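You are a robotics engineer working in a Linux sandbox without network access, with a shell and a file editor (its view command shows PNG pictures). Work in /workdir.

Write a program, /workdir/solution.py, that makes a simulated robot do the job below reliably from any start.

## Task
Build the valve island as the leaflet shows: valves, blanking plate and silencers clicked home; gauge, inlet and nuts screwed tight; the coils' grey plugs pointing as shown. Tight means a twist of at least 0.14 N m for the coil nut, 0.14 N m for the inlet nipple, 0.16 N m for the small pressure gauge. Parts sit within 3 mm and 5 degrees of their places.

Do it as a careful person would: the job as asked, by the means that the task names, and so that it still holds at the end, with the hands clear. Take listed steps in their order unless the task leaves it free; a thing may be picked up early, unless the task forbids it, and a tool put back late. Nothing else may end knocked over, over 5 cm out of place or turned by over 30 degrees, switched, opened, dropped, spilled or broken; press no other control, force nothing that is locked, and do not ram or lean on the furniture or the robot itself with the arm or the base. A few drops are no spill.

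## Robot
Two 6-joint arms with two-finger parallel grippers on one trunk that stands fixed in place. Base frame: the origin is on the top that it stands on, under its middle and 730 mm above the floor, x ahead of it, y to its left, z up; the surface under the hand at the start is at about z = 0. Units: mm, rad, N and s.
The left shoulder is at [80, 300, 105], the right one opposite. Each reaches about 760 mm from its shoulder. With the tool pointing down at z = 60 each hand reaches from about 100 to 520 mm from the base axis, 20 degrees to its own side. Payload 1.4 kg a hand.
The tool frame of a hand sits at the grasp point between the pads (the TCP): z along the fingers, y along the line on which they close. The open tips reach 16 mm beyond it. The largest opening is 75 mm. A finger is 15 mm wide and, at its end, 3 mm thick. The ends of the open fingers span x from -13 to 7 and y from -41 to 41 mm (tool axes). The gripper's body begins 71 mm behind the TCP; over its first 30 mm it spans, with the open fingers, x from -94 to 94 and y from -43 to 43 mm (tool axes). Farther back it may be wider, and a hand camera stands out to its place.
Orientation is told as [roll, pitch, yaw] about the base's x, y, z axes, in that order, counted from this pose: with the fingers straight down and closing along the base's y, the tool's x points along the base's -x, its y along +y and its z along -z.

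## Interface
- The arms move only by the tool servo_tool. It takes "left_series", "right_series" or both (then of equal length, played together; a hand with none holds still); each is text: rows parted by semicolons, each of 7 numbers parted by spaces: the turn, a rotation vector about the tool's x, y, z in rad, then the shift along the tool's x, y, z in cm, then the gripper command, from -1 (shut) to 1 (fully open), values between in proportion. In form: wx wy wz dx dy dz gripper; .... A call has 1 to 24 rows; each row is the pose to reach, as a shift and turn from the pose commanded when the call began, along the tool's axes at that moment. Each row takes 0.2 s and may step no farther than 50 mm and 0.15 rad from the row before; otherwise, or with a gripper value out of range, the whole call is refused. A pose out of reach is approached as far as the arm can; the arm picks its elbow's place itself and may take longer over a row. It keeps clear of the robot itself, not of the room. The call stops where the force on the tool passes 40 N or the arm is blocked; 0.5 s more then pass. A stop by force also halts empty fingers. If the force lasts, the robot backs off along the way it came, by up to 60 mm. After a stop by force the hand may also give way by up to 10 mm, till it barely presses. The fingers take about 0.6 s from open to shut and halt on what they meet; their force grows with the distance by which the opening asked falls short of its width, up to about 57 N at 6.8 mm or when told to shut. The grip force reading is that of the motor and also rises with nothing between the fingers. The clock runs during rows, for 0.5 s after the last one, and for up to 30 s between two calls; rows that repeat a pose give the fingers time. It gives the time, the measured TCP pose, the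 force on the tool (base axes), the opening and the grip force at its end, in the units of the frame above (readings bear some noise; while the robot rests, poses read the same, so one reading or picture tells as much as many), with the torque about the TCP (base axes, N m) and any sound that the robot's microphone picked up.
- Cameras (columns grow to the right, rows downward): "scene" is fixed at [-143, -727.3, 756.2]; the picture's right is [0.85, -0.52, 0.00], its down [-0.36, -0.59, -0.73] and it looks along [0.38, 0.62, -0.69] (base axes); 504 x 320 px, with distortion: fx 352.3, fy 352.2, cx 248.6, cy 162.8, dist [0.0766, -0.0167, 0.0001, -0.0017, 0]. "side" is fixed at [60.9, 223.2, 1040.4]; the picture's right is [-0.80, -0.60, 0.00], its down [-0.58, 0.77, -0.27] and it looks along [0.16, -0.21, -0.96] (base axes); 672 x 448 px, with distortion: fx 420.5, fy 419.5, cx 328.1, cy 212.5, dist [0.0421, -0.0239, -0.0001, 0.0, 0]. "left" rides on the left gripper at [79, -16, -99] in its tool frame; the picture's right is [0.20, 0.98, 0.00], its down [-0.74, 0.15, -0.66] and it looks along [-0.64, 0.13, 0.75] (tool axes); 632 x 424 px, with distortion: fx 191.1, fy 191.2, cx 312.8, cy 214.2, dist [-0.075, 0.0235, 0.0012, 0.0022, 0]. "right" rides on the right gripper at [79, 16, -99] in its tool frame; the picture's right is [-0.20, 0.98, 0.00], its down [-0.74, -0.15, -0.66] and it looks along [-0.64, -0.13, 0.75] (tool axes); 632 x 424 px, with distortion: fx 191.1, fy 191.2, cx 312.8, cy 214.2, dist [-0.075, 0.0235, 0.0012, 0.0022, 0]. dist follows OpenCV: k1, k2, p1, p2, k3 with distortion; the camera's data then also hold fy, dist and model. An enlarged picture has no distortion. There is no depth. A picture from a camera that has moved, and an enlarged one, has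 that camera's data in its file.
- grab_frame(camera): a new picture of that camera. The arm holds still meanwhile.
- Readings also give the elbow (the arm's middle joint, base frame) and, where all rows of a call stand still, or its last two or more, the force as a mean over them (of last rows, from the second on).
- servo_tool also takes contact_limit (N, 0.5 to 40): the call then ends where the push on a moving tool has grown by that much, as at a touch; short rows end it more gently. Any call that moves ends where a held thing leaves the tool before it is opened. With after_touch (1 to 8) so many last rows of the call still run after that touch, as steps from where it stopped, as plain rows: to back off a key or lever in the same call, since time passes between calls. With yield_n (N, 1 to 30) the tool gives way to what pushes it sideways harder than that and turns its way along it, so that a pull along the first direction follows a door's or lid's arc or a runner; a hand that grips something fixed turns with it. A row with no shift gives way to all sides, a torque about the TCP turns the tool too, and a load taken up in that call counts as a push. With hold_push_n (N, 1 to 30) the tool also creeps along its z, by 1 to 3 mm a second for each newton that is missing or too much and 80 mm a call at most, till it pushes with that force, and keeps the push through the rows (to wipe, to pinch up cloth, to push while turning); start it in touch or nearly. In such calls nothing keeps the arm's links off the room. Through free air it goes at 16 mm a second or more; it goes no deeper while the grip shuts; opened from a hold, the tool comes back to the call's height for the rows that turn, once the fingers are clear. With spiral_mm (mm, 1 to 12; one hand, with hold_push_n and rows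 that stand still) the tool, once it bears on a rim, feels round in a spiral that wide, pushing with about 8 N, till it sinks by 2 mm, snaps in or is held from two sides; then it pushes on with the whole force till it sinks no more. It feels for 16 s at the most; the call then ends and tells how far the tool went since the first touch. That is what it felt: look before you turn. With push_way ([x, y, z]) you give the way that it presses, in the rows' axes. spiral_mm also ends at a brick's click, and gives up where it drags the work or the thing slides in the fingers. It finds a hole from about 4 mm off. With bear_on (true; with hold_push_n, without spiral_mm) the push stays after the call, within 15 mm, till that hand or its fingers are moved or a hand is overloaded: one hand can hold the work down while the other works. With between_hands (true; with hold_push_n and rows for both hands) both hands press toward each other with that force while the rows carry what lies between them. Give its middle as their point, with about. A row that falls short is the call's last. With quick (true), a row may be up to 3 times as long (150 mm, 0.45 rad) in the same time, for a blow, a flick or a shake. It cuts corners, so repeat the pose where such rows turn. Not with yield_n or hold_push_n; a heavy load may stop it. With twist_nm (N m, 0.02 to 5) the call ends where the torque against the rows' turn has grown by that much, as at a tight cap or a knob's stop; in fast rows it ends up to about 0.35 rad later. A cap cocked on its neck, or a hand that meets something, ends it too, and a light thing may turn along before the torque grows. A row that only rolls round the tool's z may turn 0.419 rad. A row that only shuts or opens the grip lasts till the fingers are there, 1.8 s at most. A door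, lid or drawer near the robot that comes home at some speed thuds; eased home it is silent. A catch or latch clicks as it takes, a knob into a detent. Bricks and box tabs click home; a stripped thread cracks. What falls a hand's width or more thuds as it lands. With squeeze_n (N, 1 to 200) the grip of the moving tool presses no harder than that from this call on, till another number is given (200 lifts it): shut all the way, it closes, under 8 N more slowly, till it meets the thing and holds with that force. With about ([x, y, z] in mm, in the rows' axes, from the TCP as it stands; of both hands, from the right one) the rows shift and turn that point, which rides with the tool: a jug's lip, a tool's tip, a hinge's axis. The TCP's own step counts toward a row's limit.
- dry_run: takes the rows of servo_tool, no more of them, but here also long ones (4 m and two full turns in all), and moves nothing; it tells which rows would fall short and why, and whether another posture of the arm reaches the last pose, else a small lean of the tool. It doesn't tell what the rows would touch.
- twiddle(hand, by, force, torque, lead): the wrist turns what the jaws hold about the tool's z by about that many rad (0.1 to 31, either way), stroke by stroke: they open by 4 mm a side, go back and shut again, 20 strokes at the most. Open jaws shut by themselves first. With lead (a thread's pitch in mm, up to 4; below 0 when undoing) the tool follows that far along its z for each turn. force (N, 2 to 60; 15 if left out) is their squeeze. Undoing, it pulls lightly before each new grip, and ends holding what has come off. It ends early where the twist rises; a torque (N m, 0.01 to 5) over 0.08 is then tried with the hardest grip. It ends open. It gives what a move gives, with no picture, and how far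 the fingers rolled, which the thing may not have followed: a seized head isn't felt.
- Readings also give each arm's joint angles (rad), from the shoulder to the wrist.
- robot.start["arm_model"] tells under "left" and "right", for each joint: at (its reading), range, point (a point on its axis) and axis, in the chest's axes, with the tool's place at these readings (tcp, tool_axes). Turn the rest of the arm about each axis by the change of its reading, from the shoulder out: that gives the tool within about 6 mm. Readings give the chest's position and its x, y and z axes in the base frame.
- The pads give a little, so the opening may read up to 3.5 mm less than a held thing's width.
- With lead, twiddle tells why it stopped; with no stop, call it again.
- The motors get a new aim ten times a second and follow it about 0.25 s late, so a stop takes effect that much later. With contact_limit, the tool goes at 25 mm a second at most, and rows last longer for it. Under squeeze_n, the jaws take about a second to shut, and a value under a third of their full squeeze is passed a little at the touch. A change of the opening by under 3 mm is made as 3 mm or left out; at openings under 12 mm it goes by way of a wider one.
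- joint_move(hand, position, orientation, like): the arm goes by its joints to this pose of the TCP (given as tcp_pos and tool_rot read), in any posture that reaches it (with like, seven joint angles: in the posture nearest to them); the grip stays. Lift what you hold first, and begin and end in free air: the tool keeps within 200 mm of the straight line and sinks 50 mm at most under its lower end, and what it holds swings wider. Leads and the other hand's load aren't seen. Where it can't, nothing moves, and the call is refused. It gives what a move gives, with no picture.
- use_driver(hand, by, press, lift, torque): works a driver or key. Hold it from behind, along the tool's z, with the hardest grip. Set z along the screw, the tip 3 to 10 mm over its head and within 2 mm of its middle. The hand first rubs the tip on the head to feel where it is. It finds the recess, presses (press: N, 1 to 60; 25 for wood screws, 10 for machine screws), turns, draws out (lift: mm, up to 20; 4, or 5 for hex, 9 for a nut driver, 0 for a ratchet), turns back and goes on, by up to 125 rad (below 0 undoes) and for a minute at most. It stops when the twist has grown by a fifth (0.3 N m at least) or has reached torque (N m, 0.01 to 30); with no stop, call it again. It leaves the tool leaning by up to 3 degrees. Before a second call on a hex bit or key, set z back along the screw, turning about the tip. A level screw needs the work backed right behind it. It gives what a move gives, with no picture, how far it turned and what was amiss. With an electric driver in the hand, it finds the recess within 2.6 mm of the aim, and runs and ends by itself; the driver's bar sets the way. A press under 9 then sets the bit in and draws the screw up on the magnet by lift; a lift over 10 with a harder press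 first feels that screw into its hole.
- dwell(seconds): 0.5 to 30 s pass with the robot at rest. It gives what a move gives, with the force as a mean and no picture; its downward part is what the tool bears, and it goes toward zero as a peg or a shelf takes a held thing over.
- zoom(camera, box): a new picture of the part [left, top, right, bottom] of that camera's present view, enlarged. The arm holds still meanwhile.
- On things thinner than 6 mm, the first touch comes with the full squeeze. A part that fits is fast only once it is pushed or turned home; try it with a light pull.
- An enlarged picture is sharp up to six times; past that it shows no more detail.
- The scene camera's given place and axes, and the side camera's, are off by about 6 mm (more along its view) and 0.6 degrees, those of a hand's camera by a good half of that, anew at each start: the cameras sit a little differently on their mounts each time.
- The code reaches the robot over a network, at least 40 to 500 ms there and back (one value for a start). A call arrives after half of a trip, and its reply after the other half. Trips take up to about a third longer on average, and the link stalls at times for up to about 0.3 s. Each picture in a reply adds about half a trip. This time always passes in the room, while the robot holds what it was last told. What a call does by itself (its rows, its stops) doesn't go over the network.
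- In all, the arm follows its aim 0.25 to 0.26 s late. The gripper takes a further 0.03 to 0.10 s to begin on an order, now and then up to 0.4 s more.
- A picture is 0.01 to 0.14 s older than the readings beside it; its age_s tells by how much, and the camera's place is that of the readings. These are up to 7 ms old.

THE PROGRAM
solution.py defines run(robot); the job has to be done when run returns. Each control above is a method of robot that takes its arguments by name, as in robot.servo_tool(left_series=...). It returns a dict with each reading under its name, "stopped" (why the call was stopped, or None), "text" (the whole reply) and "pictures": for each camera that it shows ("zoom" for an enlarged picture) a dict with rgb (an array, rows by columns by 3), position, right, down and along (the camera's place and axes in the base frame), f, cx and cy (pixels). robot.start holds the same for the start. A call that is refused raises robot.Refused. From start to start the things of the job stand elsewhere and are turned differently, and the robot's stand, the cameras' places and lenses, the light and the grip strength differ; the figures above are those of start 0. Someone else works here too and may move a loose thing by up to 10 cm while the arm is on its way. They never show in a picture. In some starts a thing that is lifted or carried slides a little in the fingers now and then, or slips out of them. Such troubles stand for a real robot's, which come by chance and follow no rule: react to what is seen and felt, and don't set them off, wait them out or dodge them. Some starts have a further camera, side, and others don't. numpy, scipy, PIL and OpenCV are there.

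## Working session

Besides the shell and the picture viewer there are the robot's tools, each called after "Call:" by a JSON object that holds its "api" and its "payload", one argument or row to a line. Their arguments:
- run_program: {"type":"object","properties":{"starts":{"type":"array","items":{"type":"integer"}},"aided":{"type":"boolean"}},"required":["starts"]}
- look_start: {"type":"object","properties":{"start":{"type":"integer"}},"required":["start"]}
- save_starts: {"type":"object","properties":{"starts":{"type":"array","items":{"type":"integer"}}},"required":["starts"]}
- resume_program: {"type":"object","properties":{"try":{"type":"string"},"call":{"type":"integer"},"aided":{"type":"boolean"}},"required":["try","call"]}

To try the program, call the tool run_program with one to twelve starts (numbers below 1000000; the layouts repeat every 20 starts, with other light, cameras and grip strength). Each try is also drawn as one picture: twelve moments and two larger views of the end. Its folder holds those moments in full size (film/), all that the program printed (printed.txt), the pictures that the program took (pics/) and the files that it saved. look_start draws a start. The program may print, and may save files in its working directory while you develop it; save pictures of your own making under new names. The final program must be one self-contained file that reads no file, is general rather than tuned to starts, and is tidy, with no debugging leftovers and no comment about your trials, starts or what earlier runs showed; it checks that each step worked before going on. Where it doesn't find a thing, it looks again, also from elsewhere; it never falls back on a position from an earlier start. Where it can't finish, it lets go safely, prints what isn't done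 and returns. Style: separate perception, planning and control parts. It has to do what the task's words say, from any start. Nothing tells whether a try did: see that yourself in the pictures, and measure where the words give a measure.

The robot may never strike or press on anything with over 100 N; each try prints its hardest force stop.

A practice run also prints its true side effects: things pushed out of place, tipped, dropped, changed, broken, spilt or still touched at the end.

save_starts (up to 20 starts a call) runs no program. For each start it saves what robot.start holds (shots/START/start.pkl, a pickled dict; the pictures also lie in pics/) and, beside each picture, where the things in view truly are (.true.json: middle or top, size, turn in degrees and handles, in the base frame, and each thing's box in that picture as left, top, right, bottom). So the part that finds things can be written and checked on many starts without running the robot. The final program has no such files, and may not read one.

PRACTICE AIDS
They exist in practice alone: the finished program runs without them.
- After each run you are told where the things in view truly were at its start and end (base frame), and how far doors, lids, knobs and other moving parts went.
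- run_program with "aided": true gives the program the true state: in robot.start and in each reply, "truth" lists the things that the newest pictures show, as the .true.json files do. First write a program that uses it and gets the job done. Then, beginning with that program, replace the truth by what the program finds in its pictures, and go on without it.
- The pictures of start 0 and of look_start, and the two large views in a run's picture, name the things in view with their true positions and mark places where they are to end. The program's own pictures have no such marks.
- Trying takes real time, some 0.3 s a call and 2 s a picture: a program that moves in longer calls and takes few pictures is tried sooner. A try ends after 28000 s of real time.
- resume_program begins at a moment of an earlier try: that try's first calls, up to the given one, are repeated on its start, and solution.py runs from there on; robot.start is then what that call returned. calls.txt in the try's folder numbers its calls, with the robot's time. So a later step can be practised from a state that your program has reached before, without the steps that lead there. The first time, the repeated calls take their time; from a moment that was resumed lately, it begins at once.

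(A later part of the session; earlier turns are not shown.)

```bash
cd /workdir && wc -l src/*
```

```text
    20 src/00_head.py
   153 src/10_geometry.py
   190 src/20_solids.py
   118 src/25_models.py
   115 src/27_kinds.py
   301 src/30_pictures.py
    87 src/35_calibration.py
   231 src/40_finding.py
   168 src/45_scene.py
   197 src/50_space.py
   315 src/55_grasps.py
    78 src/57_berth.py
   169 src/60_arm.py
   172 src/62_cell.py
   162 src/65_handling.py
   171 src/67_fitting.py
    90 src/68_screwing.py
   133 src/70_job.py
  2870 total
```

```bash
cd /workdir && cat src/25_models.py src/27_kinds.py
```

```text
TOP, STUD_TOP = 32.0, 40.0
STATIONS = (-75.0, -33.0, 9.0, 51.0)
GAUGE_PORT, SILENCER_PORT, INLET_PORT = -122.0, 88.0, 124.0


def manifold_shape():
    places = [(x, y) for x in STATIONS for y in (-15, 15)]
    studs = [lathe(BRASS, (7.95, TOP), (7.95, 38.6), (5.8, STUD_TOP), at=at, sides=16) for at in places]
    ports = [disc(STEEL, size, x, y, TOP) for size, x, y in
             [(11.2, GAUGE_PORT, 0), (14.5, INLET_PORT, 0),
              (6.8, SILENCER_PORT, -21), (6.8, SILENCER_PORT, 21)]]
    tag = Mark(rectangle(112.1, 136.1, -32, -14.1), shift(0, 0, TOP), BLUE)
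    return Shape([prism(ALU, rectangle(-145.5, 145.5, -49.5, 49.5), 0.5, 6),
                  prism(ALU, rectangle(-141.55, 141.55, -33.55, 33.55), 6, TOP - 0.2), *studs],
                 [tag, *ports], 4)


MANIFOLD = manifold_shape()


def board_shape(*fixtures):
    label = Mark(rectangle(-126.5, -115.3, -40.5, 40.5), shift(0, 0, BOARD_TOP), WHITE)
    return Shape([prism(WOOD, rectangle(-129.7, 129.7, -124.7, 124.7), 0, BOARD_TOP), *fixtures],
                 [label], 4)


BOARD_TOP = 9.0
VALVE_BOARD = board_shape(*[lathe(BLACK, (7, BOARD_TOP), (7, 18.5), at=(55, y), sides=12)
                            for y in (-70, 0, 70)])
FITTINGS_BOARD = board_shape(prism(BLACK, rectangle(42.3, 68, -94.7, 94.7), BOARD_TOP, 24.6),
                             *[lathe(BLACK, (5.8, BOARD_TOP), (5.8, 16.5), at=(-55, y), sides=12)
                               for y in (-20, 30, 80)])
LEAFLET = Shape([Solid([(x, y, z) for x, z in ((0, 1), (149, 259), (149, 1)) for y in (-210, 210)],
                       WHITE)], spacing=6)
TABLE_DEPTH, TABLE_WIDTH = 760.0, 1232.0
TABLE_TOP = Shape([prism(TABLE, rectangle(-TABLE_DEPTH, 0, -TABLE_WIDTH / 2, TABLE_WIDTH / 2), -1, 0)],
                  spacing=15)


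def block(x0, x1, y0, y1, height):
    return Shape([prism(BLACK, rectangle(x0, x1, y0, y1), 0, height)], spacing=1000)


POLE = Shape([lathe(BLACK, (100, 0), (100, 900), sides=12)], spacing=1000)
FOOT_PLATE = block(-80, 60, -105, 105, 12)
FOOT_GUARD = block(-100, 80, -145, 145, 65)            # the robot keeps its hands out of this
PARKED_ARM = block(-60, 300, -90, 90, 600)
WALLS = [block(-1100, 300, *sorted([side * (TABLE_WIDTH / 2 - 10), side * 1000]), 900) for side in (1, -1)]


def hexagon(across_flats):
    return ring(across_flats / np.cos(np.pi / 6), 6)


def valve_shape(colour):
    fittings = [lathe(STEEL, (9, 29.8), (9, 37), at=(0, y), sides=16) for y in (-8.9, -21.9)]
    label = Mark(rectangle(-8, 8, 13, 22), shift(0, -28.75, 0) @ turn(X, np.pi / 2), WHITE)
    return Shape([prism(colour, rectangle(-12.1, 12.1, -28.75, 28.75), 0.2, 29.8),
                  lathe(STEEL, (8.9, 29.8), (8.9, 58), at=(0, STEM), sides=16),
                  lathe(STEEL, (7.3, 58), (7.3, 67), at=(0, STEM), sides=16), *fittings],
                 [label, *[disc(STEEL, 8.8, 0, y, 0.2, down=True) for y in (-15, 15)]])


STEM, VALVE_HEIGHT, COIL_HEIGHT = 14.1, 30.0, 28.0
COIL = Shape([prism(BLACK, rectangle(-11.5, 11.5, -13.45, 13.45), 0.55, 27.45),
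              prism(GREY, rectangle(-8.65, 8.65, 13.45, 29.2), 6.55, 25.05),
              lathe(BRASS, (3.9, 25.05), (3.9, 26), at=(0, 22), sides=16)],
             [disc(STEEL, 10, 0, 0, 27.45), disc(STEEL, 10, 0, 0, 0.55, down=True)])
PLATE = Shape([prism(BLACK, rectangle(-12.1, 12.1, -28.7, 28.7), 0.35, 15.65)],
              [disc(STEEL, 8.8, 0, y, 0.35, down=True) for y in (-15, 15)], folds=2)
NUT = Shape([lathe(BRASS, (20.45, 0.2), (20.45, 11.8))],
            [disc(STEEL, 9.6, 0, 0, 11.8), disc(STEEL, 9.6, 0, 0, 0.2, down=True)], folds=1000)
SILENCER = Shape([lathe(BLACK, (5.7, 0.5), (5.7, 11.7), sides=16),
                  lathe(BLACK, (15.3, 11.7), (15.3, 17.5)),
                  lathe(WHITE, (14.85, 17.5), (14.85, 47.4), (10.95, 49.5))], folds=1000)
NIPPLE = Shape([lathe(BRASS, (12.9, 0.2), (12.9, 8.55)), prism(BRASS, hexagon(19.95), 8.55, 21.1),
                lathe(BRASS, (11.3, 21.1), (11.3, 31.9)), lathe(BRASS, (8.8, 31.9), (8.8, 34.8)),
                lathe(BRASS, (11.3, 34.8), (11.3, 40.7), (8.6, 41.8))],
               [disc(STEEL, 7, 0, 0, 41.8)], folds=6)
NIPPLE_BODY = Shape([Solid(carry(turn(Z, np.pi / 6), solid.corners), BRASS) for solid in NIPPLE.solids])
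GAUGE = Shape([lathe(BRASS, (9.1, 0.1), (9.1, 8.5), sides=16), prism(BRASS, hexagon(13.8), 8.5, 14.9),
               lathe(BLACK, (35.9, 14.9), (39.7, 17.1), (39.7, 34.1), (36.1, 35.15), sides=36)],
              [Mark(ring(35.9, 36), shift(0, 0, 35.15), WHITE)], folds=1000)


def finger_solids(gap):
    def level(side, back, front, inner, outer, z):
        return rectangle(back, front, *sorted(side * (gap / 2 + np.array([inner, outer])))), z
    levels = [(-7.7, 4, 0.2, 3.4, 16), (-24.8, 3.9, 0.35, 5.4, -4.7), (-66.8, 4.3, 3.4, 22.8, -48)]
    return [loft(BLACK, level(side, *levels[k]), level(side, *levels[k + 1]))
            for side in (-1, 1) for k in (0, 1)]


def finger_outline(gap):
    """The fingers as their camera sees them: by their outline alone."""
    shape = Shape(finger_solids(gap), spacing=1.0)
    shape.rounded[:] = True
    return shape


def hand_shape(gap, side):
    """Fingers, their roots, the rails, the motor, and the camera on its stalk."""
    def root(sign):
        span = sorted(sign * (gap / 2 + np.array([0, 24])))
        return prism(BLACK, rectangle(-95, 4, *span), -63, -46)
    lens = np.array([80, -16 * side, -103])
    cube = [lens + 19 * np.array(way) for way in (*np.eye(3), *-np.eye(3))]
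    cube += [lens + [0, y, 0] + 16 * way for y in (-12, 12) for way in (X, -X, Z, -Z)]
    stalk = [end + 5 * way for end in (lens, [-20, 0, -112]) for way in (Y, -Y, Z, -Z)]
    return Shape([*finger_solids(gap), root(-1), root(1),
                  prism(BLACK, rectangle(-94, 4, -43, 43), -82, -62),
                  lathe(BLACK, (60, -190), (60, -82), at=(-44, 0), sides=8),
                  Solid(cube, BLACK), Solid(stalk, BLACK)], spacing=9.0)


@lru_cache(20)
def hand_in_view(gap):
    return Shape(hand_shape(gap, 1).solids[:-2], spacing=1000)
# ======================================================================================
# Geometry: the kinds of parts, and where the leaflet puts them
# ======================================================================================

@dataclass(eq=False)
class Kind:
    name: str
    shape: Shape
    colours: tuple                    # the materials that give it away from afar
    ups: list                         # its directions that point up when it rests
    stands: list                      # those of them in which it may be set down
    slack: float                      # the tilt from which it settles into them by itself
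    grips: list                       # (point, closing direction, width)
    twins: list = ()                  # turns that change its looks but little
    flips: list = ()                  # turns, other than about z, that change nothing
    body: Shape = None                # what bears on table and pads, if not the shape as it looks

    def __post_init__(self):
        self.body = self.body or self.shape

    @cached_property
    def turns(self):
        """All turns that change nothing."""
        turns = turn(Z, circle_steps(min(self.shape.folds, 24)))
        return np.concatenate([turns, *[turns @ flip for flip in self.flips]])


def half_turns(centre, *axes):
    return [shift(*centre) @ turn(axis, np.pi) @ inverse(shift(*centre)) for axis in axes]


def valve_kind(name, colour):
    grips = [((0, y, 18), X, 24.2) for y in (-12, 0, 12)] + [((0, 0, z), Y, 57.5) for z in (15, 20)]
    return Kind(name, valve_shape(colour), (colour,), [Z, X, -X, Y, -Y], [Z, X, -X], 0.26,
                [*grips, ((0, STEM, 45), Y, 8.9)], half_turns((0, 0, 15), X, Y, Z))


BLUE_VALVE, RED_VALVE, GREEN_VALVE = (valve_kind(f"{name} valve", colour) for name, colour
                                      in (("blue", BLUE), ("red", RED), ("green", GREEN)))
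COIL_KIND = Kind("coil", COIL, (BLACK,), [Z, X, -X, -Z, Y], [Z, X, -X, Y], 0.26,
                 [((0, 0, 14), X, 23), ((0, 0, 19), X, 23), ((0, 7.875, 17), Y, 42.65),
                  ((0, -5, 14), Z, 26.9)],
                 half_turns((0, 0, 14), Y))
PLATE_KIND = Kind("blanking plate", PLATE, (BLACK,), [Z, X, -Z], [Z, X], 0.3,
                  [((0, 0, z), Y, 57.4) for z in (4, 8, 12)] + [((0, y, 9), X, 24.2) for y in (-12, 0, 12)]
                  + [((0, 0, 8), Z, 15.3)], half_turns((0, 0, 8), Y))
NUT_KIND = Kind("coil nut", NUT, (BRASS,), [Z, X], [Z], 0.4, [((0, 0, 7), Y, 20.45), ((0, 0, 6), Z, 11.6)],
                flips=half_turns((0, 0, 6), X))
SILENCER_KIND = Kind("silencer", SILENCER, (WHITE,), [X], [X], 0.0,
                     [*[((0, 0, z), Y, 14.85) for z in (30, 39, 22, 15, 45)], ((0, 0, 25), Z, 49)])
NIPPLE_KIND = Kind("inlet nipple", NIPPLE, (BRASS,), [X, Z], [Z, X], 0.0,
                   [*[((0, 0, 29), way, 11.3) for way in turn(Z, circle_steps(24)[:4])[:, :3, 0]],
                    ((0, 0, 37), Y, 11.3), ((0, 0, 15), X, 19.95), ((0, 0, 15), Y, 22.4),
                    ((0, 0, 21), Z, 41.6), ((3, 0, 21), Z, 41.6)],
                   [*half_turns((0, 0, 17), X), turn(Z, np.pi / 6)], body=NIPPLE_BODY)
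GAUGE_LEANING = unit([0.73, 0, 0.68])
GAUGE_KIND = Kind("gauge", GAUGE, (WHITE, BLACK), [Z, GAUGE_LEANING, X, -Z], [GAUGE_LEANING, X], 0.13,
                  [((0, 0, 26), Y, 39.7), ((0, 0, 17.6), Z, 35.05)])


@dataclass(eq=False)
class Seat:
    """Where a part belongs, in the manifold's frame, and how it gets there."""

    kind: Kind
    at: tuple
    way: str                          # "screw", "click" or "slide"
    travel: float                     # from the first touch to home
    lean: float                       # the most by which the tool may lean from the part's axis
    torque: float = 0.0               # N m that count as tight
    wrench: tuple = None              # the TCP's height on the part, and the width, for tightening

    @property
    def centred(self):
        return shift(*self.at)


# The leaflet's steps, in its order.  Stems and grey plugs point away from the blue tag.
VALVE_STATIONS = [STATIONS[index] for index in (0, 1, 3)]
SEATS = [
    Seat(GAUGE_KIND, (GAUGE_PORT, 0, TOP - 7.5), "screw", 7.5, 0.0, 0.16, (35, 39.7)),
    Seat(NIPPLE_KIND, (INLET_PORT, 0, TOP - 8), "screw", 8, 0.0, 0.14, (27.5, 23)),
    *[Seat(SILENCER_KIND, (SILENCER_PORT, y, TOP - 11.7), "click", 11.2, 0.95) for y in (21, -21)],
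    Seat(BLUE_VALVE, (STATIONS[0], 0, TOP), "click", 8, 0.3),
    Seat(RED_VALVE, (STATIONS[1], 0, TOP), "click", 8, 0.3),
    Seat(PLATE_KIND, (STATIONS[2], 0, TOP), "click", 8, 0.3),
    Seat(GREEN_VALVE, (STATIONS[3], 0, TOP), "click", 8, 0.3),
    *[Seat(COIL_KIND, (x, STEM, TOP + VALVE_HEIGHT), "slide", 37, 0.45) for x in VALVE_STATIONS],
    *[Seat(NUT_KIND, (x, STEM, TOP + VALVE_HEIGHT + COIL_HEIGHT), "screw", 9, 0.0, 0.14, (20.5, 20.45))
      for x in VALVE_STATIONS],
]
NEEDED = Counter(seat.kind for seat in SEATS)


def seats_of(kind):
    return [seat for seat in SEATS if seat.kind is kind]


@dataclass(eq=False)
class Thing:
    """A shape at a pose.  Parts have a kind; they are loose, held or fitted."""

    shape: Shape
    place: np.ndarray
    kind: Kind = None
    state: str = "loose"
    seat: Seat = None
    confirmed: bool = False           # close views have told it from its look-alike turns

    @property
    def centre(self):
        return carry(self.place, self.shape.centre)

    def __iter__(self):
        return iter((self.shape, self.place))
```

```bash
cd /workdir && cat src/30_pictures.py src/40_finding.py
```

```text
# ======================================================================================
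# Perception: pictures, and how well a model at a pose agrees with them
# ======================================================================================

# Colour clusters: material, share, then the mean and the spread of log(red / green),
# log(blue / green) and log brightness, with the table's colour brought to TABLE_COLOUR.
TABLE_COLOUR = np.array([84.0, 102.0, 83.0])
PALETTE = [
    (TABLE, 0.97, -0.18, -0.19, 4.58, 0.021, 0.025, 0.17),
    (TABLE, 0.02, -0.19, -0.20, 4.30, 0.025, 0.029, 0.26),
    (TABLE, 0.01, -0.03, -0.16, 4.05, 0.065, 0.070, 0.28),
    (WOOD, 0.95, 0.16, -0.40, 4.86, 0.023, 0.029, 0.16),
    (WOOD, 0.05, 0.18, -0.45, 4.45, 0.023, 0.036, 0.25),
    (ALU, 0.64, 0.03, -0.13, 5.01, 0.022, 0.032, 0.20),
    (ALU, 0.19, 0.05, -0.19, 4.55, 0.029, 0.035, 0.25),
    (ALU, 0.17, -0.02, -0.06, 5.31, 0.037, 0.037, 0.14),
    (WHITE, 0.79, 0.00, -0.09, 5.13, 0.024, 0.031, 0.20),
    (WHITE, 0.12, 0.04, -0.15, 4.50, 0.036, 0.056, 0.39),
    (WHITE, 0.09, -0.05, -0.03, 5.30, 0.045, 0.036, 0.12),
    (GREY, 0.75, -0.02, -0.04, 4.75, 0.020, 0.025, 0.24),
    (GREY, 0.13, 0.04, -0.13, 4.17, 0.035, 0.050, 0.44),
    (GREY, 0.12, 0.11, -0.27, 3.82, 0.027, 0.060, 0.24),
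    (BLACK, 0.37, 0.03, -0.07, 3.45, 0.033, 0.044, 0.43),
    (BLACK, 0.31, -0.01, -0.02, 4.27, 0.022, 0.029, 0.21),
    (BLACK, 0.20, 0.19, -0.37, 3.44, 0.039, 0.078, 0.52),
    (BLACK, 0.11, 0.02, -0.17, 3.05, 0.120, 0.069, 0.38),
    (BRASS, 0.46, 0.22, -0.82, 4.30, 0.040, 0.083, 0.33),
    (BRASS, 0.35, 0.38, -1.18, 3.97, 0.046, 0.119, 0.27),
    (BRASS, 0.12, 0.15, -0.64, 4.79, 0.046, 0.094, 0.31),
    (BRASS, 0.05, 0.05, -0.24, 4.77, 0.074, 0.136, 0.44),
    (BRASS, 0.02, 0.18, -0.95, 3.66, 0.095, 0.119, 0.32),
    (RED, 0.65, 1.33, -0.27, 3.63, 0.120, 0.084, 0.36),
    (RED, 0.27, 1.08, -0.18, 4.19, 0.118, 0.069, 0.36),
    (RED, 0.05, 0.72, -0.42, 3.63, 0.236, 0.113, 0.46),
    (RED, 0.03, 1.02, -0.27, 3.07, 0.140, 0.110, 0.39),
    (BLUE, 0.43, -0.49, 0.52, 4.43, 0.111, 0.090, 0.40),
    (BLUE, 0.41, -0.61, 0.56, 4.13, 0.135, 0.079, 0.41),
    (BLUE, 0.09, -0.21, 0.29, 3.63, 0.121, 0.091, 0.63),
    (BLUE, 0.07, 0.03, -0.01, 4.13, 0.100, 0.148, 0.63),
    (GREEN, 0.35, -0.68, -0.55, 4.32, 0.100, 0.078, 0.30),
    (GREEN, 0.34, -0.90, -0.69, 3.92, 0.105, 0.074, 0.33),
    (GREEN, 0.23, -0.47, -0.83, 3.29, 0.187, 0.107, 0.38),
    (GREEN, 0.07, -0.13, -0.62, 4.03, 0.130, 0.120, 0.39),
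]
ODD_COLOUR = -5.0          # log density granted to any colour in the background
RARITY = 3.5               # log of how much rarer a part's material is than table or board
EDGE_CHANCE = 0.35         # match that a model's edge finds where there is none
RANDOM = np.random.default_rng(0)


def colour_features(rgb):
    red, green, blue = np.moveaxis(np.log(np.asarray(rgb, np.float32) + 8), -1, 0)
    return np.stack([red - green, blue - green, (red + green + blue) / 3], -1)


class Palette:
    """Looks up each material's log density for a colour."""

    LOW, STEP = np.array([-1.5, -1.9, 2.0]), np.array([0.025, 0.03, 0.12])
    SIZE = (140, 100, 34)

    def __init__(self):
        axes = [low + step * np.arange(size)
                for low, step, size in zip(self.LOW, self.STEP, self.SIZE)]
        density = np.full((STEEL + 1, *self.SIZE), 1e-9, np.float32)
        for material, share, *numbers in PALETTE:
            for part, widening in ((0.95, 1.25), (0.05, 3.0)):
                bells = [np.exp(-0.5 * ((axis - mean) / spread) ** 2) / (2.5 * spread) for
                         axis, mean, spread in zip(axes, numbers[:3], widening * np.array(numbers[3:]))]
                density[material] += part * share * np.einsum("i,j,k", *bells)
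        self.density = np.log(density).reshape(STEEL + 1, -1)
        expected = self.density - np.where(np.arange(STEEL + 1) <= WOOD, 0, RARITY)[:, None]
        self.rival = np.array([np.delete(expected, material, 0).max(0).clip(ODD_COLOUR)
                               for material in range(STEEL + 1)], np.float32)

    def odds(self, codes, materials, behind):
        """From -1 to 1: how much the colours speak for the materials, against what may be behind."""
        rival = self.rival[materials, codes]
        rival = np.where(behind == TABLE, rival, np.maximum(rival, self.density[behind, codes]))
        return np.clip((self.density[materials, codes] - rival) / 3, -1, 1) * (materials != STEEL)

    def codes(self, rgb):
        cells = np.rint((colour_features(rgb) - self.LOW) / self.STEP).astype(np.int32)
        return np.ravel_multi_index(np.moveaxis(cells, -1, 0), self.SIZE, mode="clip").astype(np.int32)


COLOURS = Palette()


def white_balance(images):
    """Channel gains that bring the commonest greenish colour, the table's, to TABLE_COLOUR."""
    pixels = np.concatenate([cv2.blur(image, (5, 5))[::5, ::5].reshape(-1, 3) for image in images])
    features, middle = colour_features(pixels), colour_features(TABLE_COLOUR)
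    for reach in (0.17, 0.12, 0.08, 0.06):
        near = (norm(features[:, :2] - middle[:2]) < reach) & (features[:, 2] > 4.0)
        if not near.any():
            return np.ones(3)
        middle = np.median(features[near], 0)
    return TABLE_COLOUR / np.median(pixels[near], 0)


class Picture:
    """An undistorted picture, its camera's pose and what stands in front of the scene."""

    def __init__(self, data, camera, gains):
        self.rgb, self.camera, self.gains = data["rgb"], camera, gains
        self.focal, self.centre = data["f"], np.array([data["cx"], data["cy"]])
        self.size = np.array(self.rgb.shape[1::-1])
        self.in_front = []                                  # (shape, pose in the camera's frame)
        self.behind = np.full(self.rgb.shape[:2], TABLE, np.uint8)

    @cached_property
    def smooth(self):
        return cv2.GaussianBlur(self.rgb.astype(np.float32), (0, 0), 0.8)

    @cached_property
    def codes(self):
        return COLOURS.codes(self.smooth * self.gains.astype(np.float32))

    @cached_property
    def open(self):
        mask = np.ones(self.rgb.shape[:2], np.uint8)
        for shape, place in self.in_front:
            for solid in shape.solids:
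                self.paint(mask, carry(place, solid.corners), 0, 0.5)
        return mask > 0

    def pixels(self, local):
        return local[..., :2] / np.maximum(local[..., 2:], 5) * self.focal + self.centre

    def holds(self, pixels, border=1):
        return ((pixels >= border) & (pixels < self.size - 1 - border)).all(-1)

    def paint(self, image, corners, value, grown):
        """Fills the outline of a convex piece, given in the camera's frame."""
        ahead, back = corners[corners[:, 2] > 10], corners[corners[:, 2] <= 10]
        if len(ahead):
            share = (ahead[:, None, 2:] - 10) / (ahead[:, None, 2:] - back[:, 2:])
            cuts = (ahead[:, None] + share * (back - ahead[:, None])).reshape(-1, 3)
            outline = cv2.convexHull(np.rint(self.pixels(np.r_[ahead, cuts])).astype(np.int32))
            cv2.fillConvexPoly(image, outline, value)
            width = int(2 * grown * self.focal / ahead[:, 2].mean())
            cv2.polylines(image, [outline], True, value, max(width, 1))

    def expect(self, things):
        """Notes the known things, whose colours then don't speak for anything else."""
        self.behind[:] = TABLE
        pieces = [(carry(inverse(self.camera) @ place, solid.corners), solid.material)
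                  for shape, place in things for solid in shape.solids
                  if solid.material not in (WOOD, STEEL)]
        for corners, material in sorted(pieces, key=lambda piece: -norm(piece[0].mean(0))):
            self.paint(self.behind, corners, material, 1.5)

    def evidence(self, local, materials):
        """For points in the camera's frame: from -1 to 1 for their material; and if seen."""
        pixels = self.pixels(local)
        column, row = np.moveaxis(np.rint(pixels.clip(0, self.size - 1)).astype(np.int32), -1, 0)
        seen = self.holds(pixels) & self.open[row, column] & (local[..., 2] > 20)
        return seen * COLOURS.odds(self.codes[row, column], materials, self.behind[row, column]), seen

    def edges_across(self, pixels, normals, reach):
        """Along each normal: where the picture has edges, and how clear they are (0 to 1)."""
        step = max(0.7, reach / 14)
        offsets = np.arange(-int(reach / step) - 2, int(reach / step) + 3) * step
        line = pixels[:, None] + offsets[:, None] * normals[:, None]
        aside = 1.5 * normals[:, None, ::-1] * [-1, 1]
        profile = sum(cv2.remap(self.smooth, (line + k * aside).astype(np.float32), None,
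                                cv2.INTER_LINEAR, borderMode=cv2.BORDER_REPLICATE)
                      for k in (-1, 0, 1)) / 3
        slope = (profile[:, 2:] - profile[:, :-2]) / (2 * min(step, 1.5))
        level = cv2.blur(profile, (5, 1))[:, 2:-2] + 25
        before, here, after = (norm(part / level)
                               for part in (slope[:, :-2], slope[:, 1:-1], slope[:, 2:]))
        peak = (here > before) & (here >= after)
        lean = (before - after) / np.minimum(before - 2 * here + after, -1e-9)
        return offsets[2:-2] + 0.5 * step * lean * peak, peak * here ** 2 / (here ** 2 + 0.04 ** 2)


def colour_support(shape, places, picture, distance):
    """For each pose: the area (mm^2 at that distance) with the right colours, and all that is seen."""
    points, materials, areas = shape.looks
    local = inverse(picture.camera) @ places
    eyes = inverse(local)[:, :3, 3] - shape.centre
    sight = (eyes @ shape.SIGHTS.T).argmax(1)
    odds, seen = picture.evidence(carry(local, points[sight]), materials[sight])
    area = areas[sight] * (distance / norm(eyes)) ** 2
    return odds.mean(1) * area, (seen & (materials[sight] != STEEL)).mean(1) * area


class EdgeMatch:
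    """The edges of a shape at a pose beside those of a picture, linear in a change of pose."""

    def __init__(self, shape, place, picture, width, others):
        local = inverse(picture.camera) @ place
        shown = shape.visible_edges(inverse(local)[:3, 3])
        points = carry(local, shape.points[shown])
        seen = (points[:, 2] > 20) & picture.holds(picture.pixels(points), 2)
        nearby = [(other, inverse(picture.camera) @ at) for other, at in others]
        for other, at in picture.in_front + nearby:
            back = inverse(at)
            seen[seen] = ~other.hides(carry(back, points[seen]), back[:3, 3], 0.7)
        self.shown, points = shown[seen], points[seen]
        self.length = 0.0
        if len(points) < 4:
            return
        pixels, scale = picture.pixels(points), picture.focal / points[:, 2]
        ahead = points + 0.01 * shape.tangents[self.shown] @ local[:3, :3].T
        along = (picture.pixels(ahead) - pixels) / 0.01
        normals = unit(along)[:, ::-1] * [-1, 1]
        self.weights = shape.lengths[self.shown] * np.clip(norm(along) / scale, 0, 1)
        self.length = self.weights.sum()
        self.width = max(1.0, width * np.median(scale))
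        self.offsets, self.clarity = picture.edges_across(pixels, normals, 2.5 * self.width)
        slant = -(normals * points[:, :2]).sum(1) / points[:, 2]
        self.pull = np.c_[normals, slant] * scale[:, None] @ local[:3, :3]
        self.rates = np.c_[self.pull, np.cross(shape.points[self.shown], self.pull)]

    def after(self, step):
        """Each point's distance from its best edge, and the match with it."""
        errors = self.offsets - (self.rates @ step)[:, None]
        match = self.clarity * np.exp(-0.5 * (errors / self.width) ** 2)
        best = np.arange(len(match)), match.argmax(1)
        return errors[best], match[best]

    def equations(self, step):
        errors, match = self.after(step)
        weighted = self.rates.T * (match * self.weights / (4 * self.width ** 2))
        return weighted @ self.rates, weighted @ errors, match @ self.weights


@dataclass
class Fit:
    place: np.ndarray
    matched: float = 0.0                     # mm of the model's edges that the pictures show
    length: float = 0.0                      # mm that they should show
    information: np.ndarray = None
    slack: list = field(default_factory=list)
    colour: float = 0.0                      # from -1 to 1: how well the colours agree
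    score: float = 0.0                       # all evidence for it, in mm^2

    @property
    def share(self):
        return self.matched / max(self.length, 1e-6)


def information(shift_spread, turn_spread):
    spread = np.r_[np.broadcast_to(shift_spread, 3), np.broadcast_to(turn_spread, 3)]
    return np.diag(1.0 / spread ** 2)


def fit_edges(shape, start, pictures, widths, prior, others=(), expected=None):
    """Draws the shape's edges onto the pictures', from ever narrower bands (mm).

    Of several pictures each may be a little off by itself, as the joints have play."""
    expected = start if expected is None else expected
    play = information(0.8, 0.004) if len(pictures) > 1 else information(1e-3, 1e-5)
    fit = Fit(start, information=prior, slack=[np.zeros(6) for _ in pictures])
    for width in widths:
        matches = [(EdgeMatch(shape, fit.place @ as_pose(slack), picture, width, others), slack)
                   for picture, slack in zip(pictures, fit.slack)]
        matches = [(match, slack, slack.copy()) for match, slack in matches if match.length]
        step, departure = np.zeros(6), between(expected, fit.place)
        for _ in range(5):
            fit.information, push, fit.matched = prior.copy(), -prior @ (departure + step), 0.0
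            terms = []
            for match, slack, first in matches:
                stiffness, pull, matched = match.equations(step + slack - first)
                give, own = np.linalg.inv(stiffness + play), pull - play @ slack
                fit.information += stiffness - stiffness @ give @ stiffness
                push += pull - stiffness @ give @ own
                fit.matched += matched
                terms.append((slack, give, own, stiffness))
            change = np.linalg.solve(fit.information, push)
            step += change
            for slack, give, own, stiffness in terms:
                slack += give @ (own - stiffness @ change)
        fit.place, fit.length = fit.place @ as_pose(step), sum(m[0].length for m in matches)
    return fit


def climb(shape, seeds, pictures, rounds, spread, penalty=None):
    """Improves the poses by random steps, for their colours, and keeps the best unlike ones.

    Each round: poses kept, steps tried from each, their size in units of the spread (base axes)."""
    distances = [np.median(norm(carry(seeds, [shape.centre])[:, 0] - picture.camera[:3, 3]))
                 for picture in pictures]
    for kept, tries, size in rounds:
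        steps = RANDOM.normal(size=(len(seeds), tries, 6)) * spread * size
        steps[:, 0] = 0
        steps[:, 1:tries // 2, 3:] = 0
        centres = pose(position=carry(seeds, [shape.centre]))
        trials = (centres @ as_pose(steps) @ inverse(centres) @ seeds[:, None]).reshape(-1, 4, 4)
        scores = np.mean([colour_support(shape, trials, picture, distance)[0]
                          for picture, distance in zip(pictures, distances)], 0)
        scores = (scores - penalty(trials) if penalty else scores).reshape(-1, tries)
        seeds = trials[np.arange(len(seeds)) * tries + scores.argmax(1)]
        order = np.argsort(-scores.max(1))
        seeds, scores = seeds[order], scores.max(1)[order]
        chosen = shape.unlike(seeds, 2.5 * spread[0] * size + 1, kept)
        seeds, scores = seeds[chosen], scores[chosen]
    return seeds, scores
# ======================================================================================
# Perception: finding the table, the boards, the leaflet and the manifold
# ======================================================================================

def grid_of(*axes):
    return np.stack(np.meshgrid(*axes, indexing="ij"), -1)


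@cache
def haloed(shape, width=20):
    """The shape's big pieces with a strip of bare table round them."""
    (x0, y0, _), (x1, y1, _) = shape.corners.min(0) - width, shape.corners.max(0) + width
    return Shape([solid for solid in shape.solids if solid.radius > 15]
                 + [prism(TABLE, rectangle(x0, x1, y0, y1), -1, 0)], spacing=100)


def find_flat(shape, seeds, pictures, turns=(0,)):
    """The best fit of a big thing that stands on the table near one of the seeds."""
    def lifted(places):
        return shape.radius * ((places[:, 2, 3] / 15) ** 2 + (tilt_of(places) / 0.06) ** 2)

    rounds = [(80, 2, 1), (20, 24, 1), (6, 60, 0.5), (3, 100, 0.25)]
    places, _ = climb(haloed(shape), seeds, pictures, rounds, np.repeat([10, 0.06], 3), lifted)
    fits = [fit_edges(shape, place @ turn(Z, angle), pictures, (10, 6, 3, 1.5, 0.7), information(30, 0.1))
            for place in places for angle in turns]
    return max(fits, key=lambda fit: fit.matched - EDGE_CHANCE * fit.length)


def seeds_on_table(xs, ys, yaws):
    return on_table(*grid_of(xs, ys, yaws).reshape(-1, 3).T)


def find_manifold(picture, near=None, shape=MANIFOLD):
    """Anywhere between the arms, or near where it is thought to be."""
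    if near is None:
        seeds = seeds_on_table(np.arange(170, 431, 30), np.arange(-190, 131, 30), circle_steps(20)[:10])
        fit = find_flat(shape, seeds, [picture], (0, np.pi))
    else:
        fit = fit_edges(shape, near, [picture], (6, 3, 1.5, 0.7), information(30, 0.1))
        if fit.share < 0.7:
            seeds = near @ as_pose(RANDOM.normal(size=(100, 6)) * [15, 15, 5, 0.02, 0.02, 0.05])
            fit = max(fit, find_flat(shape, seeds, [picture]), key=lambda fit: fit.share)
    if fit.share < 0.75:
        fits = [fit_edges(shape, fit.place @ shift(x, 0, 0), [picture], (6, 3, 1.5, 0.7), information(30, 0.1))
                for x in np.arange(-84, 85, 14)]
        fit = max(fit, *fits, key=lambda fit: fit.matched - 0.5 * fit.length)
    return fit_edges(shape, fit.place, [picture], (0.7, 0.4), information(30, 0.1))


def levelled(place):
    return on_table(*place[:2, 3], yaw_of(place))


def find_board(side, pictures):
    seeds = seeds_on_table(np.arange(220, 441, 30), side * np.arange(160, 501, 30), (-0.2, 0, 0.2))
    fits = {shape: find_flat(shape, seeds, pictures) for shape in (VALVE_BOARD, FITTINGS_BOARD)}
    shape = max(fits, key=lambda shape: fits[shape].matched - 0.5 * fits[shape].length)
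    return Thing(shape, levelled(fits[shape].place)) if fits[shape].share > 0.5 else None


def find_leaflet(pictures):
    seeds = seeds_on_table(np.arange(380, 621, 30), np.arange(-240, 201, 40), (-0.15, 0, 0.15))
    fit = find_flat(LEAFLET, seeds, pictures)
    return Thing(LEAFLET, levelled(fit.place)) if fit.share > 0.45 else None


def find_table(boards, pictures):
    """The table's pose, told by the middle of its far edge; the boards lie about its middle."""
    x, y, _ = np.mean([board.place[:3, 3] for board in boards], 0)
    start, prior = shift(x + TABLE_DEPTH / 2 - 10, y + 20, 0), information([20, 20, 2], [0.003, 0.003, 0.01])
    fits = [fit_edges(TABLE_TOP, start @ shift(0, aside, 0), pictures, (12, 8, 4, 3), prior, expected=start)
            for aside in (-20, 0, 20)]
    return Thing(TABLE_TOP, levelled(max(fits, key=lambda fit: fit.share).place))


# ======================================================================================
# Perception: finding the parts
# ======================================================================================

def best_views(pictures, point, radius, count, others=()):
    """Sharp pictures of a point from unlike sides."""
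    around = point + radius * np.r_[np.eye(3), -np.eye(3)[:2], np.zeros((1, 3))]
    sights, worth = np.array([unit(picture.camera[:3, 3] - point) for picture in pictures]), []
    for picture in pictures:
        local = carry(inverse(picture.camera), around)
        _, seen = picture.evidence(local, np.full(len(around), STEEL))
        for shape, place in others:
            back = inverse(place)
            seen &= ~shape.hides(carry(back, around), carry(back, picture.camera[:3, 3]), -3)
        worth.append((seen.mean() > 0.6) * seen.mean() ** 2 * picture.focal / norm(local[-1]))
    worth, chosen = np.array(worth), []
    while len(chosen) < count and worth.max() > 0:
        chosen.append(worth.argmax())
        worth = worth * np.minimum(norm(sights - sights[chosen[-1]]) / 0.6, 1)
    return [pictures[index] for index in chosen]


def support_gap(shape, places, ground):
    """How far the shape floats above the ground; below 0 when it sinks in."""
    points = carry(places, shape.outline)
    return (points[..., 2] - ground.height(points)).min(-1)


def judge(shape, fit, pictures):
    """Adds the colours' verdict to a fit of edges."""
    distances = [norm(picture.camera[:3, 3] - carry(fit.place, shape.centre)) for picture in pictures]
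    right, seen = np.sum([colour_support(shape, fit.place[None], picture, distance)
                          for picture, distance in zip(pictures, distances)], 0)[:, 0]
    fit.colour = right / max(seen, 1.0)
    fit.score = (right + 10 * (fit.matched - EDGE_CHANCE * fit.length)) / len(pictures)
    return fit


def fit_part(kind, starts, pictures, others=(), widths=(2.5, 1.3, 0.7), margin=0.0):
    """The best fit from these poses; or a look-alike turn of it that is better by this margin."""
    def fit(start, bands):
        found = fit_edges(kind.shape, start, pictures, bands, information(5, 0.15), others)
        return judge(kind.shape, found, pictures)

    best = max((fit(start, widths) for start in starts), key=lambda fit: fit.score)
    if kind.twins and margin < 1:
        best, *twins = (fit(best.place @ twin, (1.3, *widths[-1:] * 2)) for twin in [np.eye(4), *kind.twins])
        best = max(best, *twins, key=lambda fit: fit.score - margin * abs(fit.score) * (fit is not best))
    return best


@cache
def attitudes(kind, rest=None):
    """Unlike turns about the kind's centre: those of one way of resting, or else any."""
    period = 2 * np.pi / min(kind.shape.folds, 12)
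    ups = [up for up in sphere_points(26 * min(kind.shape.folds, 3))
           if np.arctan2(up[1], up[0]) % (2 * np.pi) < period] if rest is None else [kind.ups[rest]]
    turns = turn(Z, circle_steps(12)) @ np.array([aligning(up, Z) for up in ups])[:, None]
    turns = turns.reshape(-1, 4, 4) @ inverse(shift(*kind.shape.centre))
    return turns[kind.shape.unlike(turns, 0.2 * kind.shape.radius, 400)]


def search_part(kind, spot, pictures, ground, others=()):
    """The best fit of a kind, at rest or leaning, that lies about a spot of the table."""
    def dropped(turns):
        places = moved(turns, [*spot[:2], 0])
        return moved(places, -support_gap(shape, places, ground)[:, None] * Z)

    def unlikely(places):
        return shape.radius * np.clip(np.abs(support_gap(shape, places, ground)) - 3, 0, 12)

    shape, reach = kind.shape, 2 + kind.shape.radius / 10
    searches = [climb(shape, dropped(attitudes(kind, rest)), pictures,
                      [(6, 24, 1.6), (3, 30, 0.8), (1, 50, 0.3)], np.array([reach, reach, 1, 0, 0, 0.15]), unlikely)
                for rest in range(len(kind.ups))]
    searches.append(climb(shape, dropped(attitudes(kind)), pictures,
                          [(30, 8, 1.6), (10, 24, 1), (5, 50, 0.6), (3, 60, 0.3)], np.repeat([reach, 0.15], 3), unlikely))
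    places, scores = map(np.concatenate, zip(*searches))
    if scores.max() < 0.25 * shape.looks[2].mean():
        return Fit(places[0])
    return fit_part(kind, places[scores > 0.6 * scores.max()], pictures, others)


def believable(fit):
    return fit.colour > 0.3 and fit.share > 0.42 and fit.colour + 2 * fit.share > 1.55


def certain(fit):
    return fit.colour > 0.15 and fit.share > 0.55 and fit.colour + 2 * fit.share > 1.8


class ColourMap:
    """For each cell of the table: how much the pictures speak for each material above it."""

    CELL = 4.0

    def __init__(self, pictures, ground, low, high):
        self.cells = grid_of(*[np.arange(a, b, self.CELL) for a, b in zip(low, high)], [0.0])[:, :, 0]
        self.cells[..., 2] = ground.height(self.cells)
        self.levels = {height: self.gather(pictures, height) for height in (4, 10, 24)}

    def gather(self, pictures, height):
        points = (self.cells + height * Z).reshape(-1, 3)
        sums, counts = np.zeros((STEEL, len(points))), np.zeros(len(points))
        for picture in pictures:
            local = carry(inverse(picture.camera), points)
            inside = np.flatnonzero(picture.holds(picture.pixels(local)) & (local[:, 2] > 20))
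            odds, seen = picture.evidence(local[inside], np.arange(STEEL)[:, None])
            sums[:, inside] += odds
            counts[inside] += seen
        self.views = counts.reshape(self.cells.shape[:2])
        return (sums / np.maximum(counts, 1.5)).reshape(STEEL, *self.cells.shape[:2])

    def peaks(self, materials, count):
        """The spots where these materials show most."""
        odds = np.max([cv2.GaussianBlur(self.levels[height][material], (0, 0), 1.2)
                       for height in (10, 24) for material in materials], 0)
        odds = cv2.GaussianBlur(odds, (0, 0), 1.0) - 9 * (self.cells[..., 2] > 95)
        tops = (odds == cv2.dilate(odds, np.ones((7, 7)))) & (odds > -0.35)
        return self.cells[tops][np.argsort(-odds[tops])[:count]]

    def clutter(self):
        """The cells that show neither table nor board."""
        bare = self.levels[4][[TABLE, WOOD]].max(0)
        return self.cells[(bare < -0.1) & np.isin(self.cells[..., 2].round(), (0, BOARD_TOP))]


def overlap(first, second):
    """The share of the smaller thing that lies within the other."""
    small, big = sorted((first, second), key=lambda thing: thing.shape.radius)
    if norm(small.centre - big.centre) > small.shape.radius + big.shape.radius:
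        return 0.0
    points = small.shape.centre + 0.7 * (small.shape.outline - small.shape.centre)
    return (big.shape.depth(carry(inverse(big.place) @ small.place, points)) > -1).mean()


def find_parts(wanted, pictures, colours, ground, known):
    """The best fits for the wanted {kind: number} that keep out of the known things."""
    found = []
    for kind, number in wanted.items():
        for spot in colours.peaks(kind.colours, 2 * number + 2 + 8 * (BLACK in kind.colours)):
            taken = [thing for thing, fit in found if fit.share > 0.6 and fit.colour > 0.65]
            if any(thing.shape.depth(carry(inverse(thing.place), [spot + 10 * Z]))[0] > 0
                   for thing in [*known, *taken] if thing.kind or thing.shape is FOOT_PLATE):
                continue
            near = [thing for thing in [*known, *taken] if norm(thing.centre - spot) < thing.shape.radius + 60]
            views = best_views(pictures, spot + 12 * Z, 12, 4, near)
            fit = views and search_part(kind, spot, views, ground, near)
            if fit and believable(fit):
                found.append((Thing(kind.shape, fit.place, kind), fit))
    chosen = []
    for thing, fit in sorted(found, key=lambda pair: -pair[1].score * pair[1].share ** 2):
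        if (sum(other.kind is thing.kind for other in chosen) < wanted[thing.kind]
                and all(overlap(thing, other) < 0.2 for other in [*known, *chosen] if other.kind)):
            chosen.append(thing)
    return chosen
```

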